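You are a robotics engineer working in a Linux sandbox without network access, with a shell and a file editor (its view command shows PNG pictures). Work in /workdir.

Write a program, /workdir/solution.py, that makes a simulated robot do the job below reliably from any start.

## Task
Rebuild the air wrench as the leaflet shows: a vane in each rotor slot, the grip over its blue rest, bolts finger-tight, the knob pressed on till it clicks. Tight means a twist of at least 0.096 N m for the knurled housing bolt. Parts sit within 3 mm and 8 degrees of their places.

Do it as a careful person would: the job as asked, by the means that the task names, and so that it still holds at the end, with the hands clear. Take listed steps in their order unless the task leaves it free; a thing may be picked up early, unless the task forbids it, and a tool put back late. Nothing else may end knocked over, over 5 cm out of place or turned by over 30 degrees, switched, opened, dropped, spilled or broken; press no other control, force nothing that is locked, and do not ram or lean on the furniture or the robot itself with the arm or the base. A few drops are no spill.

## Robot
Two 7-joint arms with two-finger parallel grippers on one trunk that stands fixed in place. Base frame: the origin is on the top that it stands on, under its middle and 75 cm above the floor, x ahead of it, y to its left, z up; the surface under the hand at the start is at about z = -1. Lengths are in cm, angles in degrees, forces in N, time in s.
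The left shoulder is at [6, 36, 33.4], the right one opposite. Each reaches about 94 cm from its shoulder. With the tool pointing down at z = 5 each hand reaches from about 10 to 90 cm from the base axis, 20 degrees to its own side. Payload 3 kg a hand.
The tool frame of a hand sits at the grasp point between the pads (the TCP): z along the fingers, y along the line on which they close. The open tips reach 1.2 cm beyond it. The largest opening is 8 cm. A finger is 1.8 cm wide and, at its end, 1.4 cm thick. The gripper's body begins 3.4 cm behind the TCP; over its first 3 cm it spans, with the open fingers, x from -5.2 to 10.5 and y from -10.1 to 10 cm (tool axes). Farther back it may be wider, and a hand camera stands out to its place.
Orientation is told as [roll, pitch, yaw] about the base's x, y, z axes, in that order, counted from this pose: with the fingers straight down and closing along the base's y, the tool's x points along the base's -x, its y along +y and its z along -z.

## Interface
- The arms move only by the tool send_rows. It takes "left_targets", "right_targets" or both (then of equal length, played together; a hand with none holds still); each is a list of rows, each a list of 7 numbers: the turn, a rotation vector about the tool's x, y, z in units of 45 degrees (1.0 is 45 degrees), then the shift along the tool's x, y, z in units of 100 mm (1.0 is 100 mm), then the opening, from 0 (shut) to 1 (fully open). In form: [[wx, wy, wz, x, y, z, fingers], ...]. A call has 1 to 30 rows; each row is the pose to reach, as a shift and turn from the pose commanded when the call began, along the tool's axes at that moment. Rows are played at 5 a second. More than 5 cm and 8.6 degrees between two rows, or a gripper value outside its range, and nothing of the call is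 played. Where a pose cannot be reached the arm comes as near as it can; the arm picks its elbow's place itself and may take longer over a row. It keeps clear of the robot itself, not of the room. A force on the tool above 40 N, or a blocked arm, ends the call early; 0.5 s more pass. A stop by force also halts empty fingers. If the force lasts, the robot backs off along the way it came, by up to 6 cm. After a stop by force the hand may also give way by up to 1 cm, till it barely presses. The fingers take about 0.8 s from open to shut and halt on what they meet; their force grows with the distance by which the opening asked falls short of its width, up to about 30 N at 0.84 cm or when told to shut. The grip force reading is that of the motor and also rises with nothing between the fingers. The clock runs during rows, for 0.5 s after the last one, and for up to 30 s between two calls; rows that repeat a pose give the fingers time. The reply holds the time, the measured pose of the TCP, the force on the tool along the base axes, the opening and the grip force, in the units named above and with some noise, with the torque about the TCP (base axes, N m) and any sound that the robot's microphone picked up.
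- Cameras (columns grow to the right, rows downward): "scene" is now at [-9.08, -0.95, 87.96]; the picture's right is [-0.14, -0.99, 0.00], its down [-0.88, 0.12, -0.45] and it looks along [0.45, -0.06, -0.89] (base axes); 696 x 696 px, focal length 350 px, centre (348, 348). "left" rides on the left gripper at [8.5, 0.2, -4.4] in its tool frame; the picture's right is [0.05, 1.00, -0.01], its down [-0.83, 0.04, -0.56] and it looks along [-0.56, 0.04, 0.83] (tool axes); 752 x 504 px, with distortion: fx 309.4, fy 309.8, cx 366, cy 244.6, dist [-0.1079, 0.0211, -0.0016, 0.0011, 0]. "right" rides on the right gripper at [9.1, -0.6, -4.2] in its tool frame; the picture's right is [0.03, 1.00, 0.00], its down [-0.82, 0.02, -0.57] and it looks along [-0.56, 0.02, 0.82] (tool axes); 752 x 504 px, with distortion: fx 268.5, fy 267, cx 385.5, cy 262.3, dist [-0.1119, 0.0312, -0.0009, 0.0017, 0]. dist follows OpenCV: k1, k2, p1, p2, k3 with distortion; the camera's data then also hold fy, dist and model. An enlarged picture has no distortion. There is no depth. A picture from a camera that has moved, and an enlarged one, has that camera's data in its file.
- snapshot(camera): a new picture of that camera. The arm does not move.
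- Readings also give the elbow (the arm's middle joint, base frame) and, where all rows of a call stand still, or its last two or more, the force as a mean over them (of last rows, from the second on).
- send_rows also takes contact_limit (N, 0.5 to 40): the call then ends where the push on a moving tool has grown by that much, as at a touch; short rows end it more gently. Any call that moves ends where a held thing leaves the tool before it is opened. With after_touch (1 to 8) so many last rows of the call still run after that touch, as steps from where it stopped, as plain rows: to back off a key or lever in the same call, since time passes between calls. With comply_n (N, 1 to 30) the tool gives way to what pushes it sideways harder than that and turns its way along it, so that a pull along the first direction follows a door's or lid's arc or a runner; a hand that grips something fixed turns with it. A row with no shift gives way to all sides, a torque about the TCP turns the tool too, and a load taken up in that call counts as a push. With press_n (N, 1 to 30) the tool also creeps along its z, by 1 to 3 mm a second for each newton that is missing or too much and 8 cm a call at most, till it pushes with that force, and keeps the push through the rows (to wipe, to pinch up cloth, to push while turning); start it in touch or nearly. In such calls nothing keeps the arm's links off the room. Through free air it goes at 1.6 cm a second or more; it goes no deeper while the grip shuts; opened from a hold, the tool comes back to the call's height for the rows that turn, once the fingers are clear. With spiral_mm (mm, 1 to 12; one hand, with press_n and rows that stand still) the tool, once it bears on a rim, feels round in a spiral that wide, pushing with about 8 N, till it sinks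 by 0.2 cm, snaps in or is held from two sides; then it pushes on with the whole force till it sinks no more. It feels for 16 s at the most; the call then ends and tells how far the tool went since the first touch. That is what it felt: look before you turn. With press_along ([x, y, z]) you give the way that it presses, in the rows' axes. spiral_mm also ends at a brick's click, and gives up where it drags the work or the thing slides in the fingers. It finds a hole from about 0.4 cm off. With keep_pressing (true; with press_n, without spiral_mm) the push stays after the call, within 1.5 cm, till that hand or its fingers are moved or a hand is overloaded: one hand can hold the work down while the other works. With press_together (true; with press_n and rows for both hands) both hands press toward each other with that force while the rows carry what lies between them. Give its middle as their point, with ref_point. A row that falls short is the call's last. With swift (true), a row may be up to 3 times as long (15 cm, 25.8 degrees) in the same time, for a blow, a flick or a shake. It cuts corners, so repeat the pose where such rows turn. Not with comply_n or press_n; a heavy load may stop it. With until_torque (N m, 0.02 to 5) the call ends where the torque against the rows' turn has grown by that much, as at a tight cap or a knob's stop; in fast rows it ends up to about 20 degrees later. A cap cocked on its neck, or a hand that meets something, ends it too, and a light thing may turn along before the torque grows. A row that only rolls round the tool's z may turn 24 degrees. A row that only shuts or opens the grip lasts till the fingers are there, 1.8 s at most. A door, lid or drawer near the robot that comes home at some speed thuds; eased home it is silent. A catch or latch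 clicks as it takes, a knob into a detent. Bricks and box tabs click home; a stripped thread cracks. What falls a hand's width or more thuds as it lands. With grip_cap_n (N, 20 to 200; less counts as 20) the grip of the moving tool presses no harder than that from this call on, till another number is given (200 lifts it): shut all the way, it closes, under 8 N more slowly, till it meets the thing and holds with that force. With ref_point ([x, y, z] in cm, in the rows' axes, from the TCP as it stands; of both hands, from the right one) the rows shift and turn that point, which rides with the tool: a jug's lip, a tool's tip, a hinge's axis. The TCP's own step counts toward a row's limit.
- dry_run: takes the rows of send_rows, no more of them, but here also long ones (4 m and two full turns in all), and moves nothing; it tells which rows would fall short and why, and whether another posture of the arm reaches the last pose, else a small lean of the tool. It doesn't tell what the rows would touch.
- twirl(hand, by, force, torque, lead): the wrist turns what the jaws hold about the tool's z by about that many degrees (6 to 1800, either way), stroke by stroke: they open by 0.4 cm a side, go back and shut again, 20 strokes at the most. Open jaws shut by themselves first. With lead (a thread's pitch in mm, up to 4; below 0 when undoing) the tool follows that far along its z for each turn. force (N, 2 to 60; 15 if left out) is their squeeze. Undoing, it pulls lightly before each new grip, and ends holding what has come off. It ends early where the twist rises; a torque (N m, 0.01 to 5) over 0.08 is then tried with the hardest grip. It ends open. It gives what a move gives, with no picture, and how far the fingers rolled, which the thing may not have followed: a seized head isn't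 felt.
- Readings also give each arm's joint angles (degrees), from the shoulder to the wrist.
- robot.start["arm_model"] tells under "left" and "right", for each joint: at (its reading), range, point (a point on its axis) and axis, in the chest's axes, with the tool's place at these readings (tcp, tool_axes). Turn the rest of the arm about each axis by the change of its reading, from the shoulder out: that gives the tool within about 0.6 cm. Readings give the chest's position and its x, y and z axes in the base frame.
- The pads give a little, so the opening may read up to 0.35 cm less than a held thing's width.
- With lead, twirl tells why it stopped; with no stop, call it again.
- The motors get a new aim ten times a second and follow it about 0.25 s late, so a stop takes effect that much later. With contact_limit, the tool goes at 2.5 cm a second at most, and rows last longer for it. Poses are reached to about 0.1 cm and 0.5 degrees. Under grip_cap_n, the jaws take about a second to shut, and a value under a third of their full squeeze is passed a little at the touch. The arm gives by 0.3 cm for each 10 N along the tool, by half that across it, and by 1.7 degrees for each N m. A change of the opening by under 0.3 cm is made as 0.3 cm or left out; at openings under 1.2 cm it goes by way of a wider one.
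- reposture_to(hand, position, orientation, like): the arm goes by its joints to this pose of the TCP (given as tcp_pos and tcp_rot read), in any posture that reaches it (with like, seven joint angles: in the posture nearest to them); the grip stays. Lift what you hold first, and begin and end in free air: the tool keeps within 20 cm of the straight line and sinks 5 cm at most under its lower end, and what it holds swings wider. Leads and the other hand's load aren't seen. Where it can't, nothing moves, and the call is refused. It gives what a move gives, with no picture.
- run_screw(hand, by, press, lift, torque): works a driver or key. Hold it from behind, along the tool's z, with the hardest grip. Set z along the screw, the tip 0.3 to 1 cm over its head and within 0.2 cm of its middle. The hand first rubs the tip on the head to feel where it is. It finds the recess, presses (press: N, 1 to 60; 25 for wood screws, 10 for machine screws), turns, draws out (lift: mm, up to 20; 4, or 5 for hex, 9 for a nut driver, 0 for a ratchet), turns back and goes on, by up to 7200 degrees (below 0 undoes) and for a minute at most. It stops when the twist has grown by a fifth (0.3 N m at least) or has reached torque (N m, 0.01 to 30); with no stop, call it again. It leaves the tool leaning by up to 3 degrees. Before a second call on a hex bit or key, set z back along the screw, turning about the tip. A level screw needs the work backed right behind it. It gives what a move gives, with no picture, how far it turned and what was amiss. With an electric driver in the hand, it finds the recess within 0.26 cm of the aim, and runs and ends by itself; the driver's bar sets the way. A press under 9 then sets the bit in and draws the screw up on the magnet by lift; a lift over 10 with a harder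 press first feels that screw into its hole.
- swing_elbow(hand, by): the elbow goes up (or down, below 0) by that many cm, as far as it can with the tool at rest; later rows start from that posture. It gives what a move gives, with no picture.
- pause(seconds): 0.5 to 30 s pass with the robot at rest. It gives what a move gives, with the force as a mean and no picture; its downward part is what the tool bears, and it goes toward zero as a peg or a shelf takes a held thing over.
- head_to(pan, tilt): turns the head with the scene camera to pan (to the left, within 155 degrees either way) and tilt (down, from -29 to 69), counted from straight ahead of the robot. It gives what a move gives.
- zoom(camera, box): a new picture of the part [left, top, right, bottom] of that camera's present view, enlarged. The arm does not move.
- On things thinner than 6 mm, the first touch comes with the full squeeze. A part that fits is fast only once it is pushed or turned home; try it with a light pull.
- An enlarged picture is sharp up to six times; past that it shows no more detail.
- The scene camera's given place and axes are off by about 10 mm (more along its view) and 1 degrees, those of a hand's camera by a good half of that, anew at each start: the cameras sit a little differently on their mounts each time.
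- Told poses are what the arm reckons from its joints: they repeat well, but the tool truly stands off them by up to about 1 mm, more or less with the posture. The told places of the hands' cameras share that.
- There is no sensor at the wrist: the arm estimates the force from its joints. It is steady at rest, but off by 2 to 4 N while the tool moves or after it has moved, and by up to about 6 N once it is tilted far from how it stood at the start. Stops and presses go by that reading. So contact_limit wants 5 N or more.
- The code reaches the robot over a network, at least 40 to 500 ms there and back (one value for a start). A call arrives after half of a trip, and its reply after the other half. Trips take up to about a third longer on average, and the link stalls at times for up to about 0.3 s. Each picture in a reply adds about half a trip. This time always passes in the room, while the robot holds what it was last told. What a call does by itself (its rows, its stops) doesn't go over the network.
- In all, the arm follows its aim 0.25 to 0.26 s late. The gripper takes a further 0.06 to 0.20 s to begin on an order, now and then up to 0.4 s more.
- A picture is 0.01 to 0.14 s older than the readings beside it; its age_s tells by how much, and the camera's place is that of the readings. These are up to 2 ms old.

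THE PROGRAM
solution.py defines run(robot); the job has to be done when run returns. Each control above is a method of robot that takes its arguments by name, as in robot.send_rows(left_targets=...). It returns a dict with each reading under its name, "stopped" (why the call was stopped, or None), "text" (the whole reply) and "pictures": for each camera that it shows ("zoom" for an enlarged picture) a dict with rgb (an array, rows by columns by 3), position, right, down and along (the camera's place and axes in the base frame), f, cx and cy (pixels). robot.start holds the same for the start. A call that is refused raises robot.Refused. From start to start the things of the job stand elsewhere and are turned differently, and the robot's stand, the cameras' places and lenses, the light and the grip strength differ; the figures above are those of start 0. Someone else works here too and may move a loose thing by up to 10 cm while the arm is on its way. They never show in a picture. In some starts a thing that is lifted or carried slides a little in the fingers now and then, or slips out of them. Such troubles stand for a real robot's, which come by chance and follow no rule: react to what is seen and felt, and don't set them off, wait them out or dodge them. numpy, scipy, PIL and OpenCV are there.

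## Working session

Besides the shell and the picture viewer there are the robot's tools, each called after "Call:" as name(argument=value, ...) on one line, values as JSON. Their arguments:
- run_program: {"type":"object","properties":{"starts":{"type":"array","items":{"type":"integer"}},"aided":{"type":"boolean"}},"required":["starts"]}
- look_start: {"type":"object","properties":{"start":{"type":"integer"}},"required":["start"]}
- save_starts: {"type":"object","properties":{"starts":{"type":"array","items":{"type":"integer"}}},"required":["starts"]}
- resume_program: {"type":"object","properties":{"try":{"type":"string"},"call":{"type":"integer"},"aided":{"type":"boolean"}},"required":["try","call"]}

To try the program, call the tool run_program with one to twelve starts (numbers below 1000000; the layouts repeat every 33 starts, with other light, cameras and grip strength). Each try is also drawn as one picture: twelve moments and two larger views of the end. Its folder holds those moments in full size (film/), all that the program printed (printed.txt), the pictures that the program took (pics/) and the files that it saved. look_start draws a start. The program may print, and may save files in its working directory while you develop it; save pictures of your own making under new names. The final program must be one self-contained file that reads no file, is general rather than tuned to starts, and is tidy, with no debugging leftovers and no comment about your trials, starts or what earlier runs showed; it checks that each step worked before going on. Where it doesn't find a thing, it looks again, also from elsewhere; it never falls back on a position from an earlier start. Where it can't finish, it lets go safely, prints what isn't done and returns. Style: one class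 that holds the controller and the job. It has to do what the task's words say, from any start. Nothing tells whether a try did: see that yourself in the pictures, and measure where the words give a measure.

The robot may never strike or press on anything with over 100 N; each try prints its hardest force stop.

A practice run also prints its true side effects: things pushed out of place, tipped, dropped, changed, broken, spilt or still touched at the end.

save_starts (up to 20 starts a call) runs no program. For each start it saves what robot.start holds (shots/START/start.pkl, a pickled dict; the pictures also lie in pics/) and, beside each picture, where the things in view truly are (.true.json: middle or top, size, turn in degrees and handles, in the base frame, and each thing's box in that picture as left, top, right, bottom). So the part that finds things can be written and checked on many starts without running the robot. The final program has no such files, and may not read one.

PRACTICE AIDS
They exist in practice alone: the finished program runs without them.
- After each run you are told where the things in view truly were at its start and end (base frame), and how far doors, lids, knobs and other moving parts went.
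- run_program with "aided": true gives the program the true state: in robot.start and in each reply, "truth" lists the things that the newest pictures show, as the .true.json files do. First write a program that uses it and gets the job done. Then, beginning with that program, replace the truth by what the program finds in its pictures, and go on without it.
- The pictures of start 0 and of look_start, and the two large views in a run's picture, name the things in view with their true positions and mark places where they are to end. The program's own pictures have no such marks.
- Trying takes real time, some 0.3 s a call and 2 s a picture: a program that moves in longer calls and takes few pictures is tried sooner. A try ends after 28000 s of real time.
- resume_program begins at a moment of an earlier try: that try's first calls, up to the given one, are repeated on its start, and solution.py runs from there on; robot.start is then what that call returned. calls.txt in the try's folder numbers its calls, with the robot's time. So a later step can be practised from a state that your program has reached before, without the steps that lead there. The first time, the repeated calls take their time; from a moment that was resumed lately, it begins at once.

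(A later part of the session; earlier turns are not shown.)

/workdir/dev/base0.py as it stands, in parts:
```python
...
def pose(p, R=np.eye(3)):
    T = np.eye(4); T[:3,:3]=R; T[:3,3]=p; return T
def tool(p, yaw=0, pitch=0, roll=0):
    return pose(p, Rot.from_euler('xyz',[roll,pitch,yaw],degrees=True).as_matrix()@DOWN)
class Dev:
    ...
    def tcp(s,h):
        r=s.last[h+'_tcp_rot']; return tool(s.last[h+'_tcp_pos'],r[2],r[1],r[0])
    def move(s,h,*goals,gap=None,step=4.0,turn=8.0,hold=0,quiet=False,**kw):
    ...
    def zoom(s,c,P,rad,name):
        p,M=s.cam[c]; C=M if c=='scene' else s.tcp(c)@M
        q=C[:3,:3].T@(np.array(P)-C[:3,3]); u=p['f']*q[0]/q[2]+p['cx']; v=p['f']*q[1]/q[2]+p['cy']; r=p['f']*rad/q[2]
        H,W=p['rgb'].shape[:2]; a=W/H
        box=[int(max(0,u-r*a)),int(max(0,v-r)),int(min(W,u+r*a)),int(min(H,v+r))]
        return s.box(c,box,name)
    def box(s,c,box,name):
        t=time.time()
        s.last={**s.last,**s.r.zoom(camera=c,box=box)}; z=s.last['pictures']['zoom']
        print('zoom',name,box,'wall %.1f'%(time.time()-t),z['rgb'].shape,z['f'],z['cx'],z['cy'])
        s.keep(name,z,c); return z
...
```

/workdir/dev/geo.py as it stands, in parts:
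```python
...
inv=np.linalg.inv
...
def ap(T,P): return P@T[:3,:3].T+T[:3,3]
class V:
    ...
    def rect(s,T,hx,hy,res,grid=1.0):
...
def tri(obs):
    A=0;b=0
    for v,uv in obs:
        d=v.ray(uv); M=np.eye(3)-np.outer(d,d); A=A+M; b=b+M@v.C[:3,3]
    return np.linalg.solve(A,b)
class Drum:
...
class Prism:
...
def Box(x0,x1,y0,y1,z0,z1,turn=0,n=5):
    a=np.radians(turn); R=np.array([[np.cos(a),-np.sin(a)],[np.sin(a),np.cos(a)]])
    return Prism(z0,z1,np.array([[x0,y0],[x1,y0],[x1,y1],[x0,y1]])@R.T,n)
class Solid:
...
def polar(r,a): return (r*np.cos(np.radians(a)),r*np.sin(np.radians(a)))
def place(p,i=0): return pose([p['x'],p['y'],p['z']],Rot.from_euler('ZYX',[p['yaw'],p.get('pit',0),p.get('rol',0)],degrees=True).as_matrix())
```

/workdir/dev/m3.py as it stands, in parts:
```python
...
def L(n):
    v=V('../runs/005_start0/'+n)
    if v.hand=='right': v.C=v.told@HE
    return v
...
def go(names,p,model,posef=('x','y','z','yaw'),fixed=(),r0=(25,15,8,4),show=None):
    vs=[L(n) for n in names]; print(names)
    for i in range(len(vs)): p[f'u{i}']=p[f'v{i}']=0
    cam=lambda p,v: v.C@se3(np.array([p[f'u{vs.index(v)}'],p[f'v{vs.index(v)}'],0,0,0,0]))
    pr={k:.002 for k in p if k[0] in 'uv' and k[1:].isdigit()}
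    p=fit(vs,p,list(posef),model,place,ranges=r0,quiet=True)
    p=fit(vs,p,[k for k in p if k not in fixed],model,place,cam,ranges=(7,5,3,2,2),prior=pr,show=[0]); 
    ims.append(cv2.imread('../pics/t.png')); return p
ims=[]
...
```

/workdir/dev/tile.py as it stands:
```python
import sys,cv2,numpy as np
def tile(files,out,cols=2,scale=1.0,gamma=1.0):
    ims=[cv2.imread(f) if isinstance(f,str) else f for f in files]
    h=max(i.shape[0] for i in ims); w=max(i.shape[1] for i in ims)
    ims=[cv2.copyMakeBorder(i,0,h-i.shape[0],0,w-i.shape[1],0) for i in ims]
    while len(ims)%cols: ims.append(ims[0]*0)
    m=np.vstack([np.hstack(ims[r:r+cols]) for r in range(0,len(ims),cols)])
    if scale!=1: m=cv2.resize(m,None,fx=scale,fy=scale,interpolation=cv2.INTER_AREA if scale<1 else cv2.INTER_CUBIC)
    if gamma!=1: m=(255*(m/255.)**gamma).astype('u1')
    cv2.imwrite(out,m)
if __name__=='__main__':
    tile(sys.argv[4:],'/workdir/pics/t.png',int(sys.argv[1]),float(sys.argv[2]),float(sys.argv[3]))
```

View /workdir/pics/t.png

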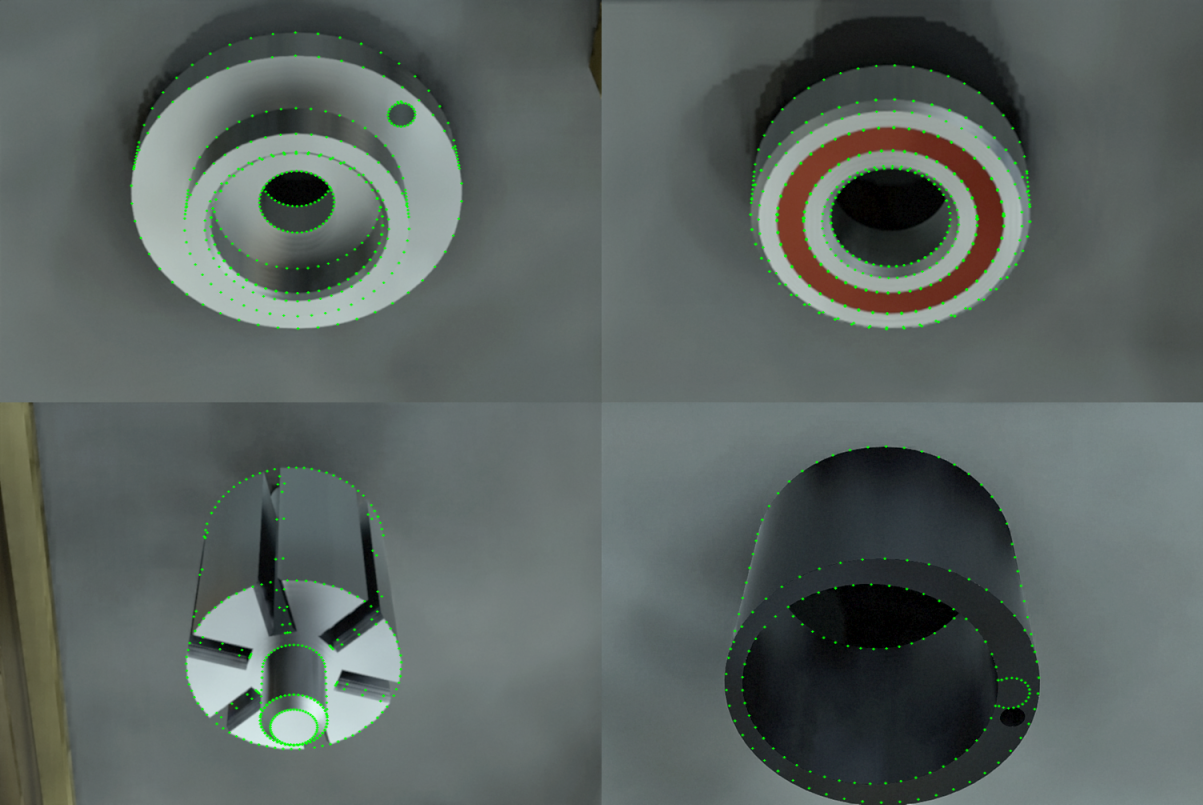

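```bash
cd /workdir/dev; cat > m4.py <<'EOF'
from m3 import *
def rotor(p):
    pts=[]
    for k in range(0,360,60):
        R=Rot.from_euler('z',k,degrees=True).as_matrix()[:2,:2]; w=p['w']; xo=np.sqrt(p['r']**2-w*w); a=np.degrees(np.arcsin(w/p['r']))
        pts+=[R@q for q in [(xo,-w),(p['ri'],-w),(p['ri'],w),(xo,w)]+[polar(p['r'],a+(60-2*a)*j/4) for j in(1,2,3)]]
    return Solid([Prism(p['z0'],p['z1'],pts),Drum(p['z1'],p['H']-p['c'],p['rs']),Drum(p['H']-p['c'],p['H'],p['rs'],p['rs']-p['c'])])
go(['rotor0','rotor1'],dict(x=16.62,y=-8.5,z=-.93,yaw=-135,r=2,w=.19,ri=.85,z0=2.15,z1=6.45,H=8.05,c=.18,rs=.585),rotor,fixed=['z'],r0=(6,))
def lobes(p):
    return [polar(r,a+k) for k in(0,120,240) for r,a in [(p['rl'],-p['al']),(p['rl'],p['al']),(p['ro'],p['a1']),(p['ro'],p['a2']),(p['ro'],60),(p['ro'],120-p['a2']),(p['ro'],120-p['a1'])]]
hs=lambda p:Solid([Prism(-p['h'],0,lobes(p))],[Drum(-p['h']-e,e,p['r'],n=96)]+[Drum(-p['h']-e,e,p['rb'],at=polar(p['R'],a),n=24) for a in(0,120,240)],[Box(-14,-3.3,-1.4,1.4,-4.5,-1)])
v0,v1=L('hous0'),L('hous1')
H=[tri([(v0,(a/.8,(b-1207)/.8)),(v1,((c-601)/.8,(d-1207)/.8))]) for a,b,c,d in [(288,1593,1057,1541),(228,1505,928,1521),(358,1511,1011,1438)]]
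c=np.mean(H,0); d=H[0]-c; print(c,d)
p=go(['hous0','hous1','hous2','hous3'],dict(x=c[0],y=c[1],z=c[2],yaw=119,pit=-np.degrees(np.arcsin(d[2]/3.55)),rol=0,h=6.6,r=2.87,rb=.3,R=3.55,rl=4.25,al=4.4,ro=3.41,a1=22.2,a2=41),hs,posef=['x','y','z','yaw','pit','rol'],r0=(6,4))
TH=place(p); pickle.dump(TH,open('TH.pkl','wb'))
hi=ims[-1]
tile([hi,cv2.imread('../runs/005_start0/hous2.png'),L('hous0').rect(TH@pose([-7,0,-1.3]),11.2,7.5,.03),L('hous2').rect(TH@pose([-7,0,-1.3]),11.2,7.5,.03)],'../pics/t.png',2,1,.8)
EOF
python3 m4.py | sed 's/np.float64//g; s/ u0=.*//'
```

```text
['rotor0', 'rotor1']
x=16.625 y=-8.495 yaw=-136.413(±0.04) r=2.002 w=0.218 ri=0.862 z0=2.148 z1=6.458 H=8.045 c=0.179 rs=0.585
rms/support [(0.41, 0.59), (0.36, 0.6)]
[ 43.70988471 -38.02988583   6.12492884] [-1.68007453  3.12903646  0.55790689]
['hous0', 'hous1', 'hous2', 'hous3']
x=43.721 y=-38.082 z=6.140 yaw=118.290(±0.02) pit=-9.697 rol=-0.005(±0.02) h=6.334 r=2.830 rb=0.274 R=3.551 rl=4.243 al=4.434(±0.06) ro=3.405 a1=22.345(±0.18) a2=41.311(±0.28)
rms/support [(0.41, 0.63), (0.3, 0.67), (0.25, 0.65), (0.34, 0.62)]
```

View /workdir/pics/t.png

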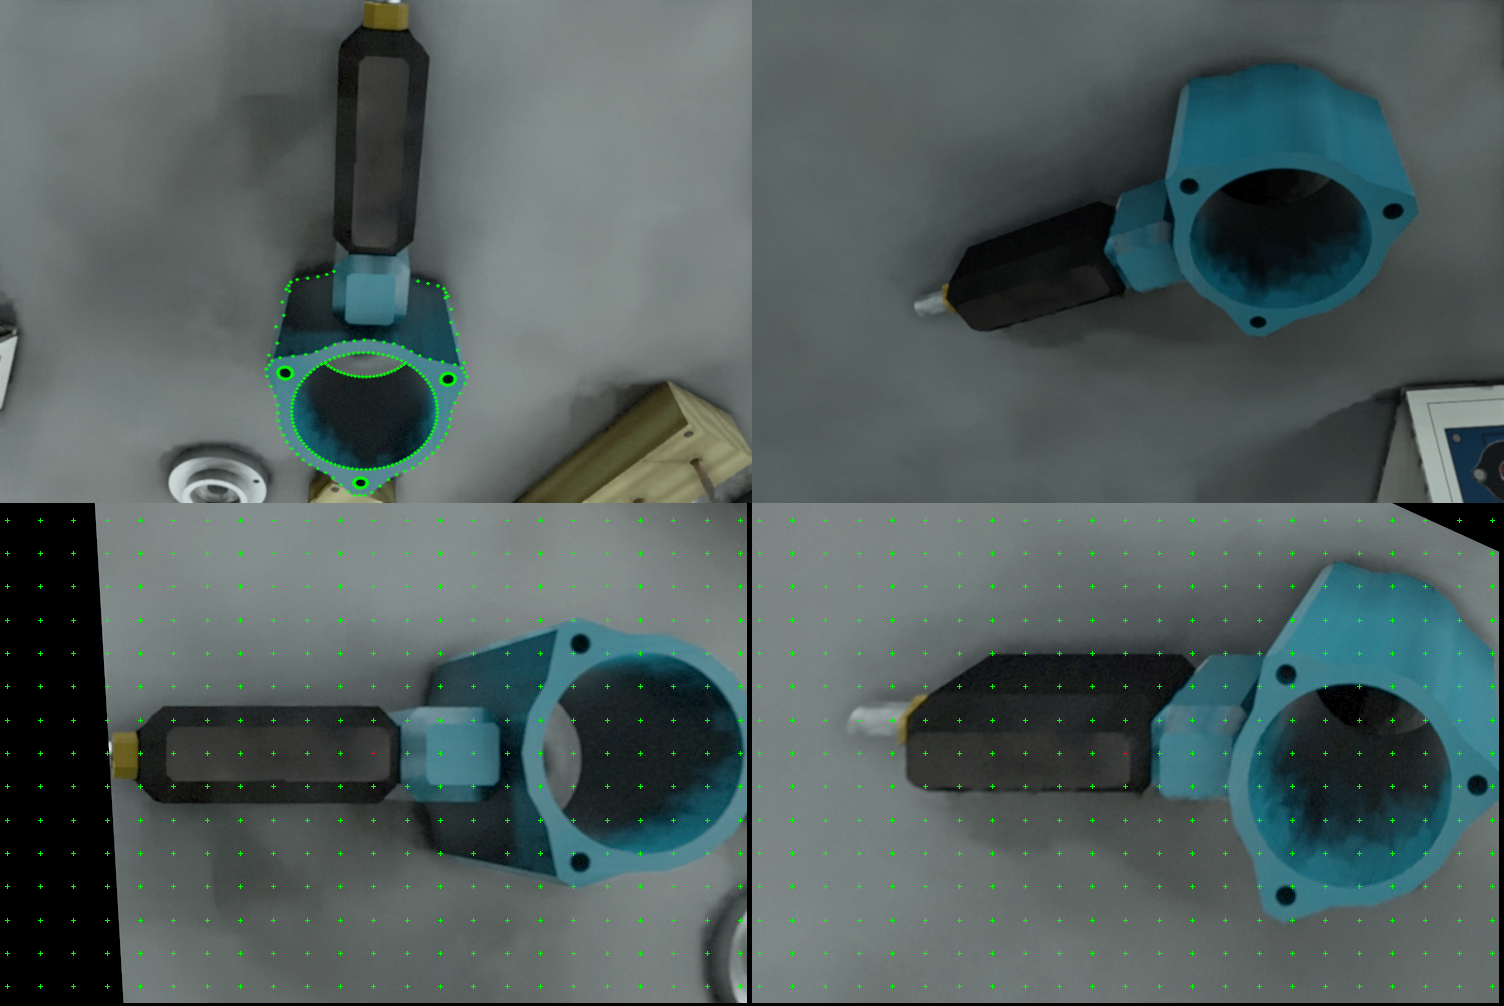

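```bash
cd /workdir/dev; cat > m5.py <<'EOF'
from m3 import *
B=TN@pose([0,0,-6.07])
print('truth in nose frame',[ap(inv(B),np.array(q)).round(2) for q in [(24.6,7.2,1.8),(24.3,-10.2,1.8),(25.1,-32.1,3.9),(25.0,-40.1,3.9),(22.1,-27.4,2.3)]])
go(['bolt0','bolt1'],dict(x=25.1,y=-32.1,z=8.85,yaw=0,pit=0,rol=0,r=.69,h=1.6,rs=.24,c=.08),lambda p:Solid([Drum(-p['h'],-p['c'],p['r']),Drum(-p['c'],0,p['r'],p['r']-p['c']),Drum(-7,-p['h']+e,p['rs'],n=1)]),posef=['x','y','z','pit','rol'],fixed=['yaw'])
go(['pin0','pin1'],dict(x=22.1,y=-27.4,z=5.55,yaw=0,pit=0,rol=0,r=.2,c=.08),lambda p:Solid([Drum(-4,-p['c'],p['r']),Drum(-p['c'],0,p['r'],p['r']-p['c'])]),fixed=['yaw'],r0=(12,8,4))
def vane(p): return Solid([Prism(-p['t'],p['t'],[(-p['w'],-2),(p['w'],-2),(p['w'],-p['c']),(p['w']-p['d'],0),(-p['w']+p['d'],0),(-p['w'],-p['c'])],6)])
go(['vane1','vane0'],dict(x=24.4,y=-6.7,z=3.95,yaw=-1,pit=0,rol=90,t=.15,w=.5,c=.15,d=.15),vane,r0=(12,8,4))
tile([L('base0').rect(B@pose([-4,0,.8]),15,10,.04,2),L('base1').rect(B@pose([-4,0,.8]),15,10,.04,2),L('rack0').rect(B@pose([-6,-12,2.5]),15,10,.04,2),L('block1').rect(B@pose([22,-10,2.5]),15,10,.04,2),ims[-1],cv2.imread('../runs/005_start0/vane0.png')],'../pics/t.png',2,1,1)
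EOF
python3 m5.py | sed 's/np.float64//g; s/ u0=.*//'
```

```text
truth in nose frame [array([-15.62, -12.14,   2.73]), array([  1.78, -12.05,   2.73]), array([ 23.66, -10.76,   4.83]), array([ 31.66, -10.68,   4.83]), array([ 19.02, -13.86,   3.23])]
['bolt0', 'bolt1']
x=25.345(±0.06) y=-32.193 z=8.952(±0.09) pit=-1.518(±0.12) rol=0.681(±0.03) r=0.678 h=1.469 rs=0.230 c=0.004
rms/support [(0.49, 0.45), (0.49, 0.43)]
['pin0', 'pin1']
x=22.317(±0.03) y=-27.531 z=6.105(±0.04) pit=-1.146(±0.09) rol=0.255(±0.04) r=0.199 c=0.101
rms/support [(0.28, 0.55), (0.34, 0.58)]
['vane1', 'vane0']
x=24.411 y=-6.692 z=3.920 yaw=-1.431(±0.17) pit=-0.124(±0.09) rol=86.716(±0.09) t=0.120 w=0.507 c=0.122 d=0.098
rms/support [(0.44, 0.36), (0.39, 0.45)]
```

View /workdir/pics/t.png

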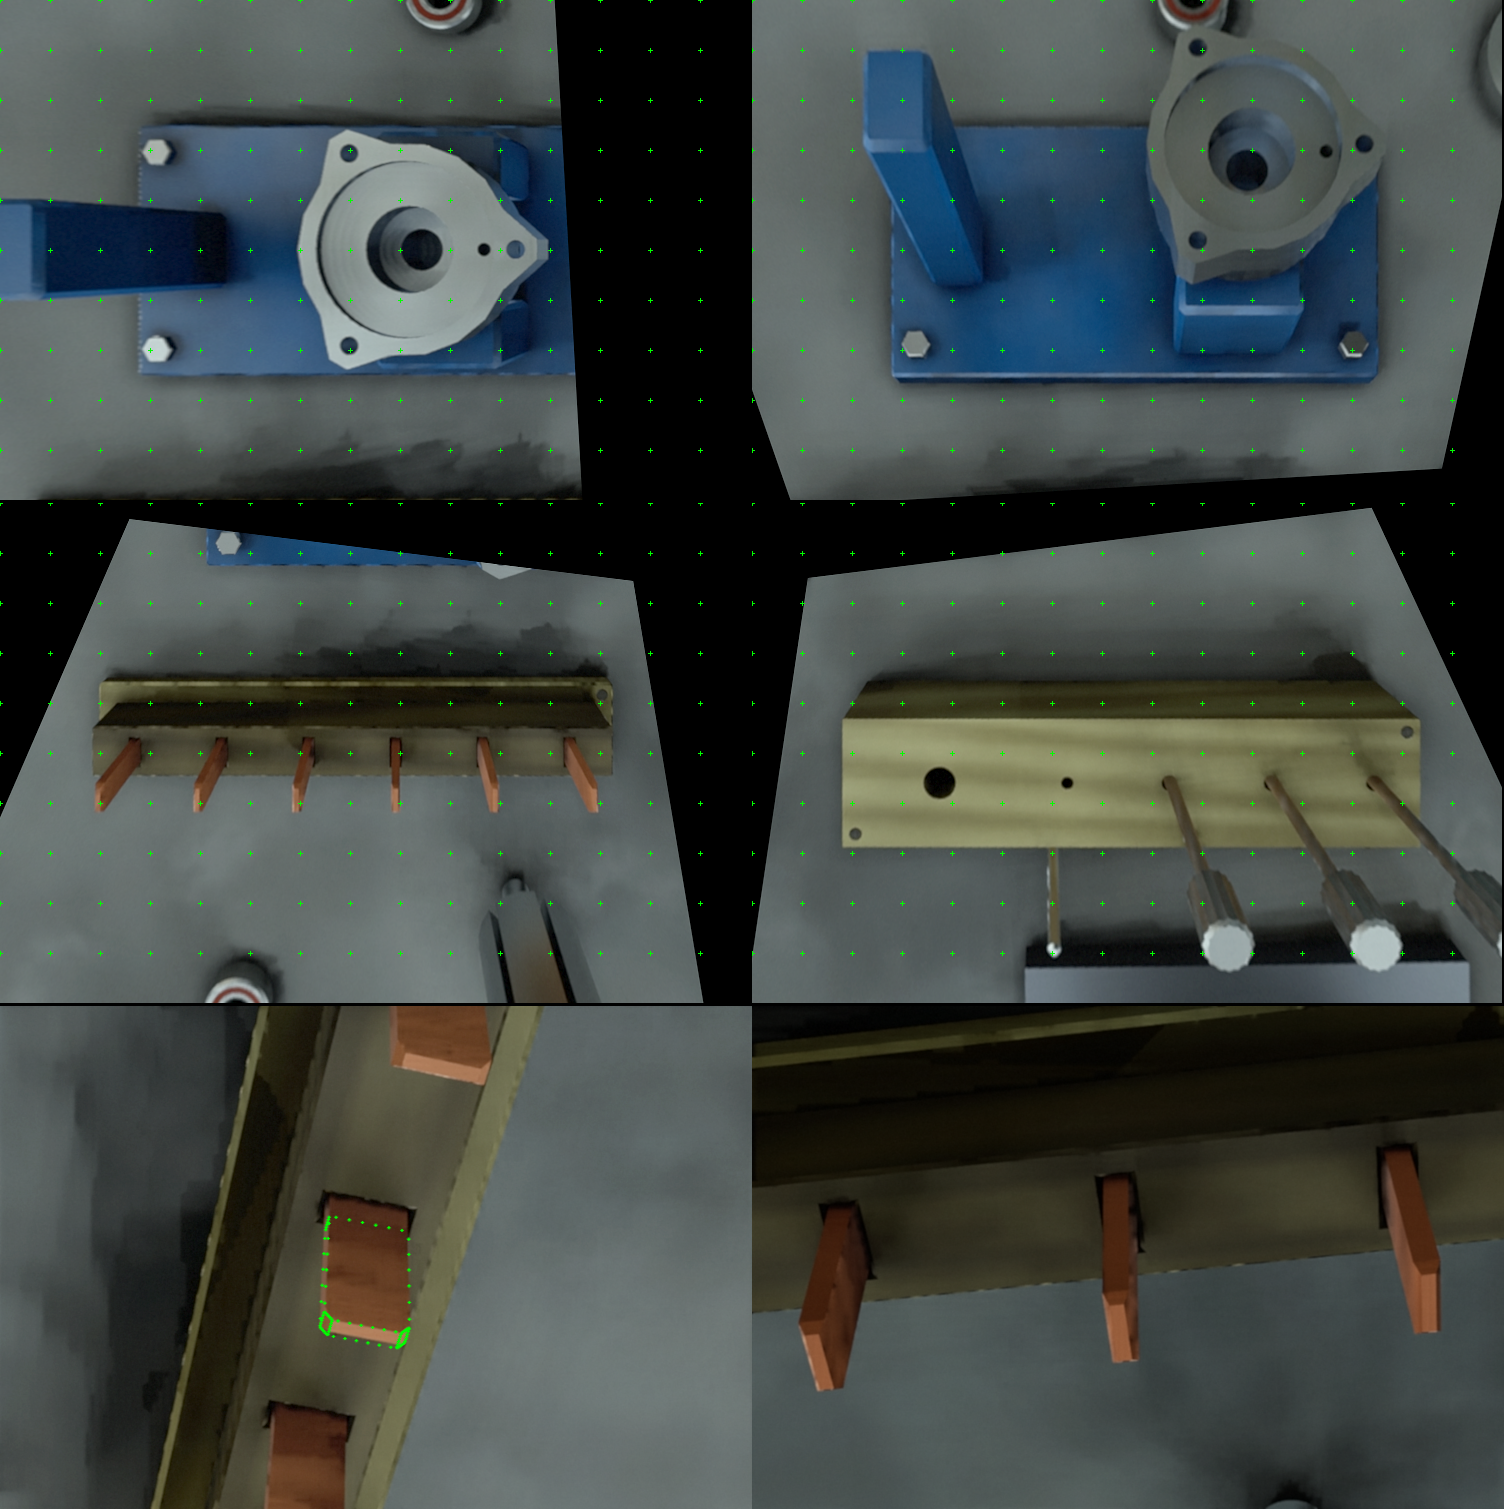

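```bash
cd /workdir
cat dev/base0.py > solution.py; cat > dev/x1.py <<'EOF'
def rx(a,T):
    T=T.copy(); T[:3,:3]=Rot.from_euler('x',a,degrees=True).as_matrix()@T[:3,:3]; return T
def up(T,dz):
    T=T.copy(); T[2,3]+=dz; return T
def err(d,h,T):
    E=d.tcp(h); return np.r_[E[:3,3]-T[:3,3],Rot.from_matrix(E[:3,:3]@T[:3,:3].T).as_rotvec(degrees=True)].round(2)
def fine(d,h,T,n=3):
    for i in range(n):
        d.move(h,T,hold=1,quiet=True); print('  fine',err(d,h,T))
def extra(d): print('  ',{k:v for k,v in d.last.items() if not k.startswith(('left_','right_','chest','head','text','pictures','clock','truth')) and 'joints allow' not in k and 'times' not in k})
NOSE=np.array([36.387,-8.692,5.137]); TAB=-.93
EOF
cat dev/x1.py >> solution.py; cat >> solution.py <<'EOF'
def run(robot):
    d=Dev(robot); h='right'
    d.move('left',tool([45,30,30],-45),rx(-40,tool([42,22,20],-100)),quiet=True)
    T=tool([46.724,-7.434,TAB+1.2+.45],0)
    T=tool([46.724,-7.434,TAB+1.2+.45],180)
    d.move(h,tool([44,-15,22],90),tool([42,-7.4,20],180),up(T,3),gap=4.2,quiet=True)
    fine(d,h,T,3)
    d.move(h,gap=0,hold=2); extra(d)
    d.move(h,up(T,3),tool([42,-7.4,14],180),quiet=True)
    P=tool(NOSE+[0,0,1.2+.45-.3+.6],180)
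    d.move(h,up(P,3),P,quiet=True); fine(d,h,P,4)
    for i in range(2): d.last=robot.pause(seconds=.5); print('pause',err(d,h,P))
    for i in range(2): d.move(h,hold=1,quiet=True); print('still',err(d,h,P))
    d.zoom(h,NOSE,4.3,'b0'); d.zoom('left',NOSE+[0,0,1],3,'b1')
    d.move(h,up(P,-1.3),step=.1,contact_limit=5); extra(d)
    d.zoom(h,NOSE,3,'b2')
    d.move(h,gap=3.3,hold=2); d.move(h,up(P,3),gap=1,quiet=True)
    d.zoom(h,NOSE,3,'b3')
    d.move(h,up(P,-1.5),step=.2,contact_limit=10); extra(d)
    d.move(h,up(P,8),gap=1.6,quiet=True)
    # vane
    T=tool([24.411,-6.692,3.92+.2],180-1.3)
    d.move(h,up(T,10),up(T,2),quiet=True); fine(d,h,T,2)
    d.move(h,gap=0,hold=2); extra(d)
    d.move(h,up(T,4),step=1); d.move(h,up(T,14),tool([38,-3,18],180),hold=1,quiet=True)
    d.zoom(h,[38,-3,16],2,'v0'); d.zoom('left',[38,-3,16],3,'v1')
    d.move(h,up(T,14),up(T,3),quiet=True); fine(d,h,up(T,2.5),2); d.move(h,up(T,.2),step=.3,contact_limit=5); d.move(h,gap=1.6,hold=1,quiet=True)
    d.move(h,up(T,14),tool([45,-45,28],60),quiet=True)
    # bolt, left hand
    h='left'; T=tool([25.3,-32.2,8.85+.1],-90)
    d.move(h,tool([35,0,22],-90),up(T,12),up(T,3),gap=3,quiet=True); fine(d,h,T,2); extra(d)
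    d.move(h,gap=0,hold=2); d.move(h,up(T,4),step=1); d.move(h,up(T,14),tool([38,-8,23],-90),hold=1)
    d.zoom(h,[38,-8,19],3,'s0')
    d.move('right',rx(45,tool([42,-36,20],95)),hold=1,quiet=True)
    d.zoom('right',[38,-8,18],6,'s1'); d.zoom('right',[38,-8,14],2,'s2')
EOF
```

```text
(no output)
```

Call:
run_program(starts=[0])

```text
start 0: the program crashed; ended at 87 s after 46 calls; force stops 0; side effects: none; picture: runs/006_start0/film.png
truly, at the start (base frame, cm): motor bearing middle [46.7, -7.4, -0.6], turned 27.0 degrees; brass front plate middle [11.9, 19.6, -0.6], turned 41.0 degrees; slotted rotor middle [16.6, -8.5, 3.1], turned -165.0 degrees; dark motor cylinder middle [33.9, 19.8, 1.2], turned 50.0 degrees; silver rear plate middle [44.1, -22.0, -0.2], turned -133.0 degrees; motor bearing middle [12.1, 3.9, -0.6], turned -154.0 degrees; teal wrench housing middle [46.3, -42.9, 1.8], turned 119.0 degrees; black back cover middle [29.1, 29.2, 0.3], turned -3.0 degrees; knurled housing bolt middle [25.1, -32.1, 3.9], turned -91.0 degrees; knurled housing bolt middle [25.1, -36.1, 3.9], turned -91.0 degrees; knurled housing bolt middle [25.0, -40.1, 3.9], turned -91.0 degrees; red power knob middle [46.8, 14.2, -0.2], turned 126.0 degrees; leaflet middle [64.3, -6.3, 11.9], turned -84.0 degrees
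truly, at the end (base frame, cm): motor bearing middle [36.4, -8.7, 4.9], turned 24.0 degrees; dowel pin middle [22.1, -27.4, 2.3], turned -106.0 degrees; brass front plate middle [11.9, 19.6, -0.6], turned 41.0 degrees; slotted rotor middle [16.6, -8.5, 3.1], turned -165.0 degrees; dark motor cylinder middle [33.9, 19.8, 1.2], turned 50.0 degrees; rotor vane middle [24.6, 7.2, 1.8], turned -1.0 degrees; rotor vane middle [24.6, 3.7, 1.8], turned -1.0 degrees; rotor vane middle [24.5, 0.3, 1.8], turned -1.0 degrees; rotor vane middle [24.5, -3.2, 1.8], turned -1.0 degrees; rotor vane middle [24.4, -6.7, 1.8], turned -1.0 degrees; rotor vane middle [24.3, -10.2, 1.8], turned -1.0 degrees; silver rear plate middle [44.1, -22.0, -0.2], turned -133.0 degrees; motor bearing middle [12.1, 3.9, -0.6], turned -154.0 degrees; teal wrench housing middle [46.3, -42.9, 1.8], turned 119.0 degrees; black back cover middle [29.1, 29.2, 0.3], turned -3.0 degrees; knurled housing bolt middle [25.1, -32.1, 3.9], turned -91.0 degrees
ies on the row's line, as far along as the tool got", 'stopped in row 19 (right hand)': "the force on the tool changed by as much as was asked; the commanded pose now lies on the row's line, as far along as the tool got"}
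  fine [ 0.01 -0.02 -0.04 -0.1   0.2  -0.2 ]
  fine [ 0.02 -0.03 -0.03 -0.1   0.2  -0.2 ]
move right 3 clk 52.3 wall 1.3 at [24.44, -6.72, 4.09] [-0.2, 0.2, 178.4] err [0.01 0.   0.  ] F [1.4, 1.2, -0.9] gap 0.23 30.4 None []
   {'stopped': None}
move right 5 clk 54.3 wall 1.6 at [24.42, -6.71, 8.13] [0.2, 0.2, 179.0] err [ 0.01 -0.02  0.01] F [1.9, -1.1, -1.5] gap 0.23 30.0 None []
zoom v0 [313, 317, 469, 421] wall 1.0 (503, 752, 3) 1202.4 351.2 -247.7
zoom v1 [296, 289, 378, 344] wall 1.1 (503, 752, 3) 2743.4 638.3 -394.2
  fine [-0.01  0.02 -0.01  0.3  -0.11 -0.1 ]
  fine [-0.    0.05  0.   -0.2   0.   -0.1 ]
move right 8 clk 65.6 wall 2.4 at [24.43, -6.68, 4.36] [-0.1, 0.0, 179.0] err [0.02 0.01 0.04] F [0.0, -1.1, 0.0] gap 0.23 30.5 None []
  fine [0.25 0.78 7.72 0.   0.   0.  ]
  fine [0.11 0.21 2.57 0.   0.   0.  ]
   {'stopped': None, 'left hand out of reach, approached as far as the arm can': "row 2 (row 2: the arm would meet the robot's body; short by 2.5 cm and 0.0 degrees)"}
move left 3 clk 83.0 wall 0.8 at [25.42, -31.97, 11.51] [0.0, -0.1, -90.0] err [ 0.01  0.02 -0.01] F [0.5, 4.8, 2.2] gap 0.0 23.2 None []
move left 2 clk 84.7 wall 0.9 at [25.27, -32.22, 12.94] [0.0, -0.1, -90.0] err [-0.03 -0.02 -0.01] F [0.3, 3.5, 1.1] gap 0.0 23.4 None []
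move left 11 clk 86.5 wall 0.8 at [25.32, -32.14, 20.92] [0.1, 0.3, -89.9] err [-12.68 -24.14  -2.08] F [0.0, 1.6, -1.0] gap 0.0 23.8 None []
Traceback (most recent call last):
  File "solution.py", line 105, in run
    d.zoom(h,[38,-8,19],3,'s0')
    ~~~~~~^^^^^^^^^^^^^^^^^^^^^
  File "solution.py", line 51, in zoom
    return s.box(c,box,name)
           ~~~~~^^^^^^^^^^^^
  File "solution.py", line 54, in box
    s.last={**s.last,**s.r.zoom(camera=c,box=box)}; z=s.last['pictures']['zoom']
                       ~~~~~~~~^^^^^^^^^^^^^^^^^^
Refused: 2309 is not a number from 0 to 504
```

```bash
cd /workdir/runs/006_start0; head -28 printed.txt | cut -c1-330 | grep -v ^zoom; python3 ../../dev/tile.py 3 0.66 0.7 b0.png b1.png b2.png b3.png v0.png v1.png
```

```text
  fine [ 0.02  0.   -0.05  0.    0.1   0.  ]
  fine [-0.    0.04  0.07  0.    0.    0.  ]
  fine [ 0.02  0.01 -0.03  0.    0.    0.  ]
move right 3 clk 16.6 wall 1.1 at [46.74, -7.42, 0.7] [0.0, 0.0, -180.0] err [0.   0.   0.01] F [0.3, -0.7, 0.8] gap 2.67 29.9 None []
   {'stopped': None}
  fine [ 0.    0.02 -0.02  0.    0.    0.  ]
  fine [ 0.    0.02 -0.02  0.    0.    0.  ]
  fine [ 0.    0.02 -0.02  0.    0.    0.  ]
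  fine [-0.05 -0.08  0.05  0.    0.    0.  ]
pause [-0.05 -0.08  0.05  0.    0.    0.  ]
pause [-0.05 -0.08  0.05  0.    0.    0.  ]
still [-0.05 -0.08  0.05  0.    0.    0.  ]
still [-0.05 -0.08  0.05  0.    0.    0.  ]
move right 14 clk 34.9 wall 2.0 at [36.42, -8.71, 6.37] [-0.1, 0.0, -180.0] err [ 0.03 -0.02  0.58] F [2.0, 0.0, 0.5] gap 2.67 30.3 stopped in row 11 (right hand): the force on the tool changed by as much as was asked; the commanded pose now lies on the row's line, as far along as the tool got []
   {'stopped': "stopped in row 11 (right hand): the force on the tool changed by as much as was asked; the commanded pose now lies on the row's line, as far along as the tool got", 'stopped in row 11 (right hand)': "the force on the tool changed by as much as was asked; the commanded pose now lies on the row's line, as far along
move right 3 clk 37.2 wall 1.0 at [36.42, -8.71, 6.37] [-0.1, 0.0, -180.0] err [0. 0. 0.] F [1.6, -0.4, 0.8] gap 3.27 0.1 None []
move right 23 clk 44.3 wall 2.1 at [36.37, -8.57, 6.84] [0.2, 0.0, 179.7] err [-0.02  0.12  1.25] F [1.6, 0.2, 0.8] gap 0.93 0.0 stopped in row 19 (right hand): the force on the tool changed by as much as was asked; the commanded pose now lies on the row's line, as far along as the tool got []
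   {'stopped': "stopped in row 19 (right hand): the force on the tool changed by as much as was asked; the commanded pose now lies on the row's line, as far along as the tool got", 'stopped in row 19 (right hand)': "the force on the tool changed by as much as was asked; the commanded pose now lies on the row's line, as far along
  fine [ 0.01 -0.02 -0.04 -0.1   0.2  -0.2 ]
  fine [ 0.02 -0.03 -0.03 -0.1   0.2  -0.2 ]
move right 3 clk 52.3 wall 1.3 at [24.44, -6.72, 4.09] [-0.2, 0.2, 178.4] err [0.01 0.   0.  ] F [1.4, 1.2, -0.9] gap 0.23 30.4 None []
   {'stopped': None}
move right 5 clk 54.3 wall 1.6 at [24.42, -6.71, 8.13] [0.2, 0.2, 179.0] err [ 0.01 -0.02  0.01] F [1.9, -1.1, -1.5] gap 0.23 30.0 None []
```

View /workdir/pics/t.png

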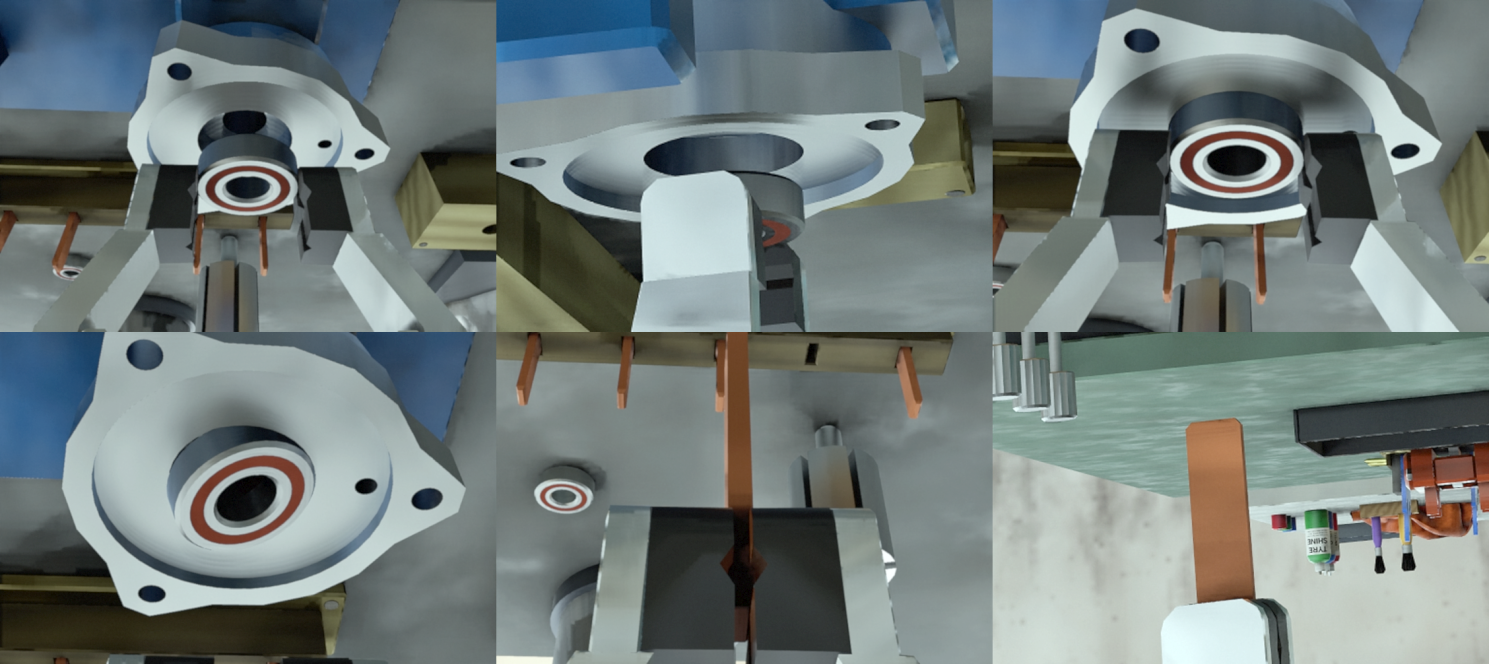

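```bash
cd /workdir
python3 dev/tile.py 4 0.45 0.8 shots/{2,3,6,9,11,13,15,18}/pics/000_scene.png
```

```text
(no output)
```

View /workdir/pics/t.png

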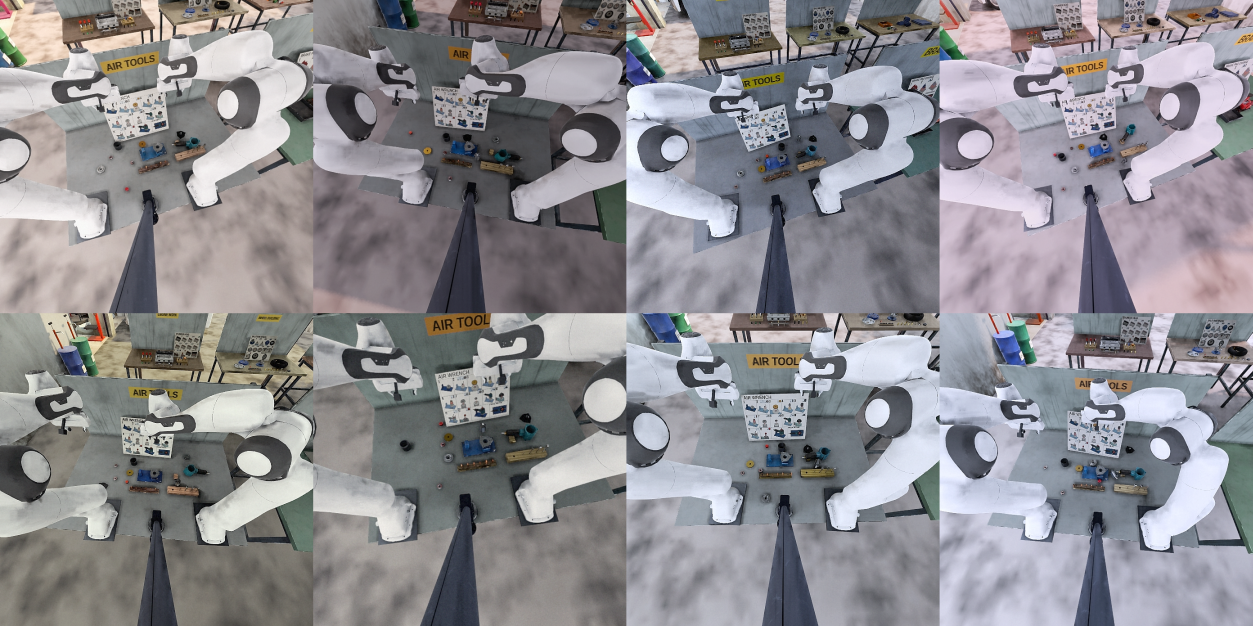

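```bash
cd /workdir; cat dev/base0.py dev/x1.py > solution.py; cat >> solution.py <<'EOF'
def run(robot):
    import io,contextlib
    d=Dev(robot)
    with contextlib.redirect_stdout(io.StringIO()) as o:
        for h,s in(('left',1),('right',-1)):
            A=d.tcp(h); A[2,3]=38
            d.move(h,A,tool([42,s*55,38],s*25),tool([18,s*74,38],s*70),quiet=True)
        r=robot.head_to(pan=0,tilt=64); print(list(r['pictures']))
        f=d.cam['scene'][0]['f']
        for j,v in enumerate((-.13,.19)):
            for i,u in enumerate((-.57,-.19,.19,.57)):
                n=int(f*.44); a=int(348+f*u-n/2); b=int(348+f*v-n/2)
                d.box('scene',[a,b,a+n,b+n],f't{j}{i}')
        if abs(f-350)<.01:
            h='right'; rng=np.random.default_rng(0)
            for k in range(6):
                T=tool([40+rng.normal()*3,-20+rng.normal()*5,20],rng.uniform(0,120),rng.uniform(-10,10))
                d.move(h,up(T,1),up(T,.25),T,quiet=True); print('a',err(d,h,T))
                T=up(T,-.2); d.move(h,T,quiet=True); print('b',err(d,h,T))
                T=up(T,-.2); d.move(h,T,quiet=True,hold=1); print('c',err(d,h,T))
    open('log.txt','w').write(o.getvalue())
EOF
```

```text
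(no output)
```

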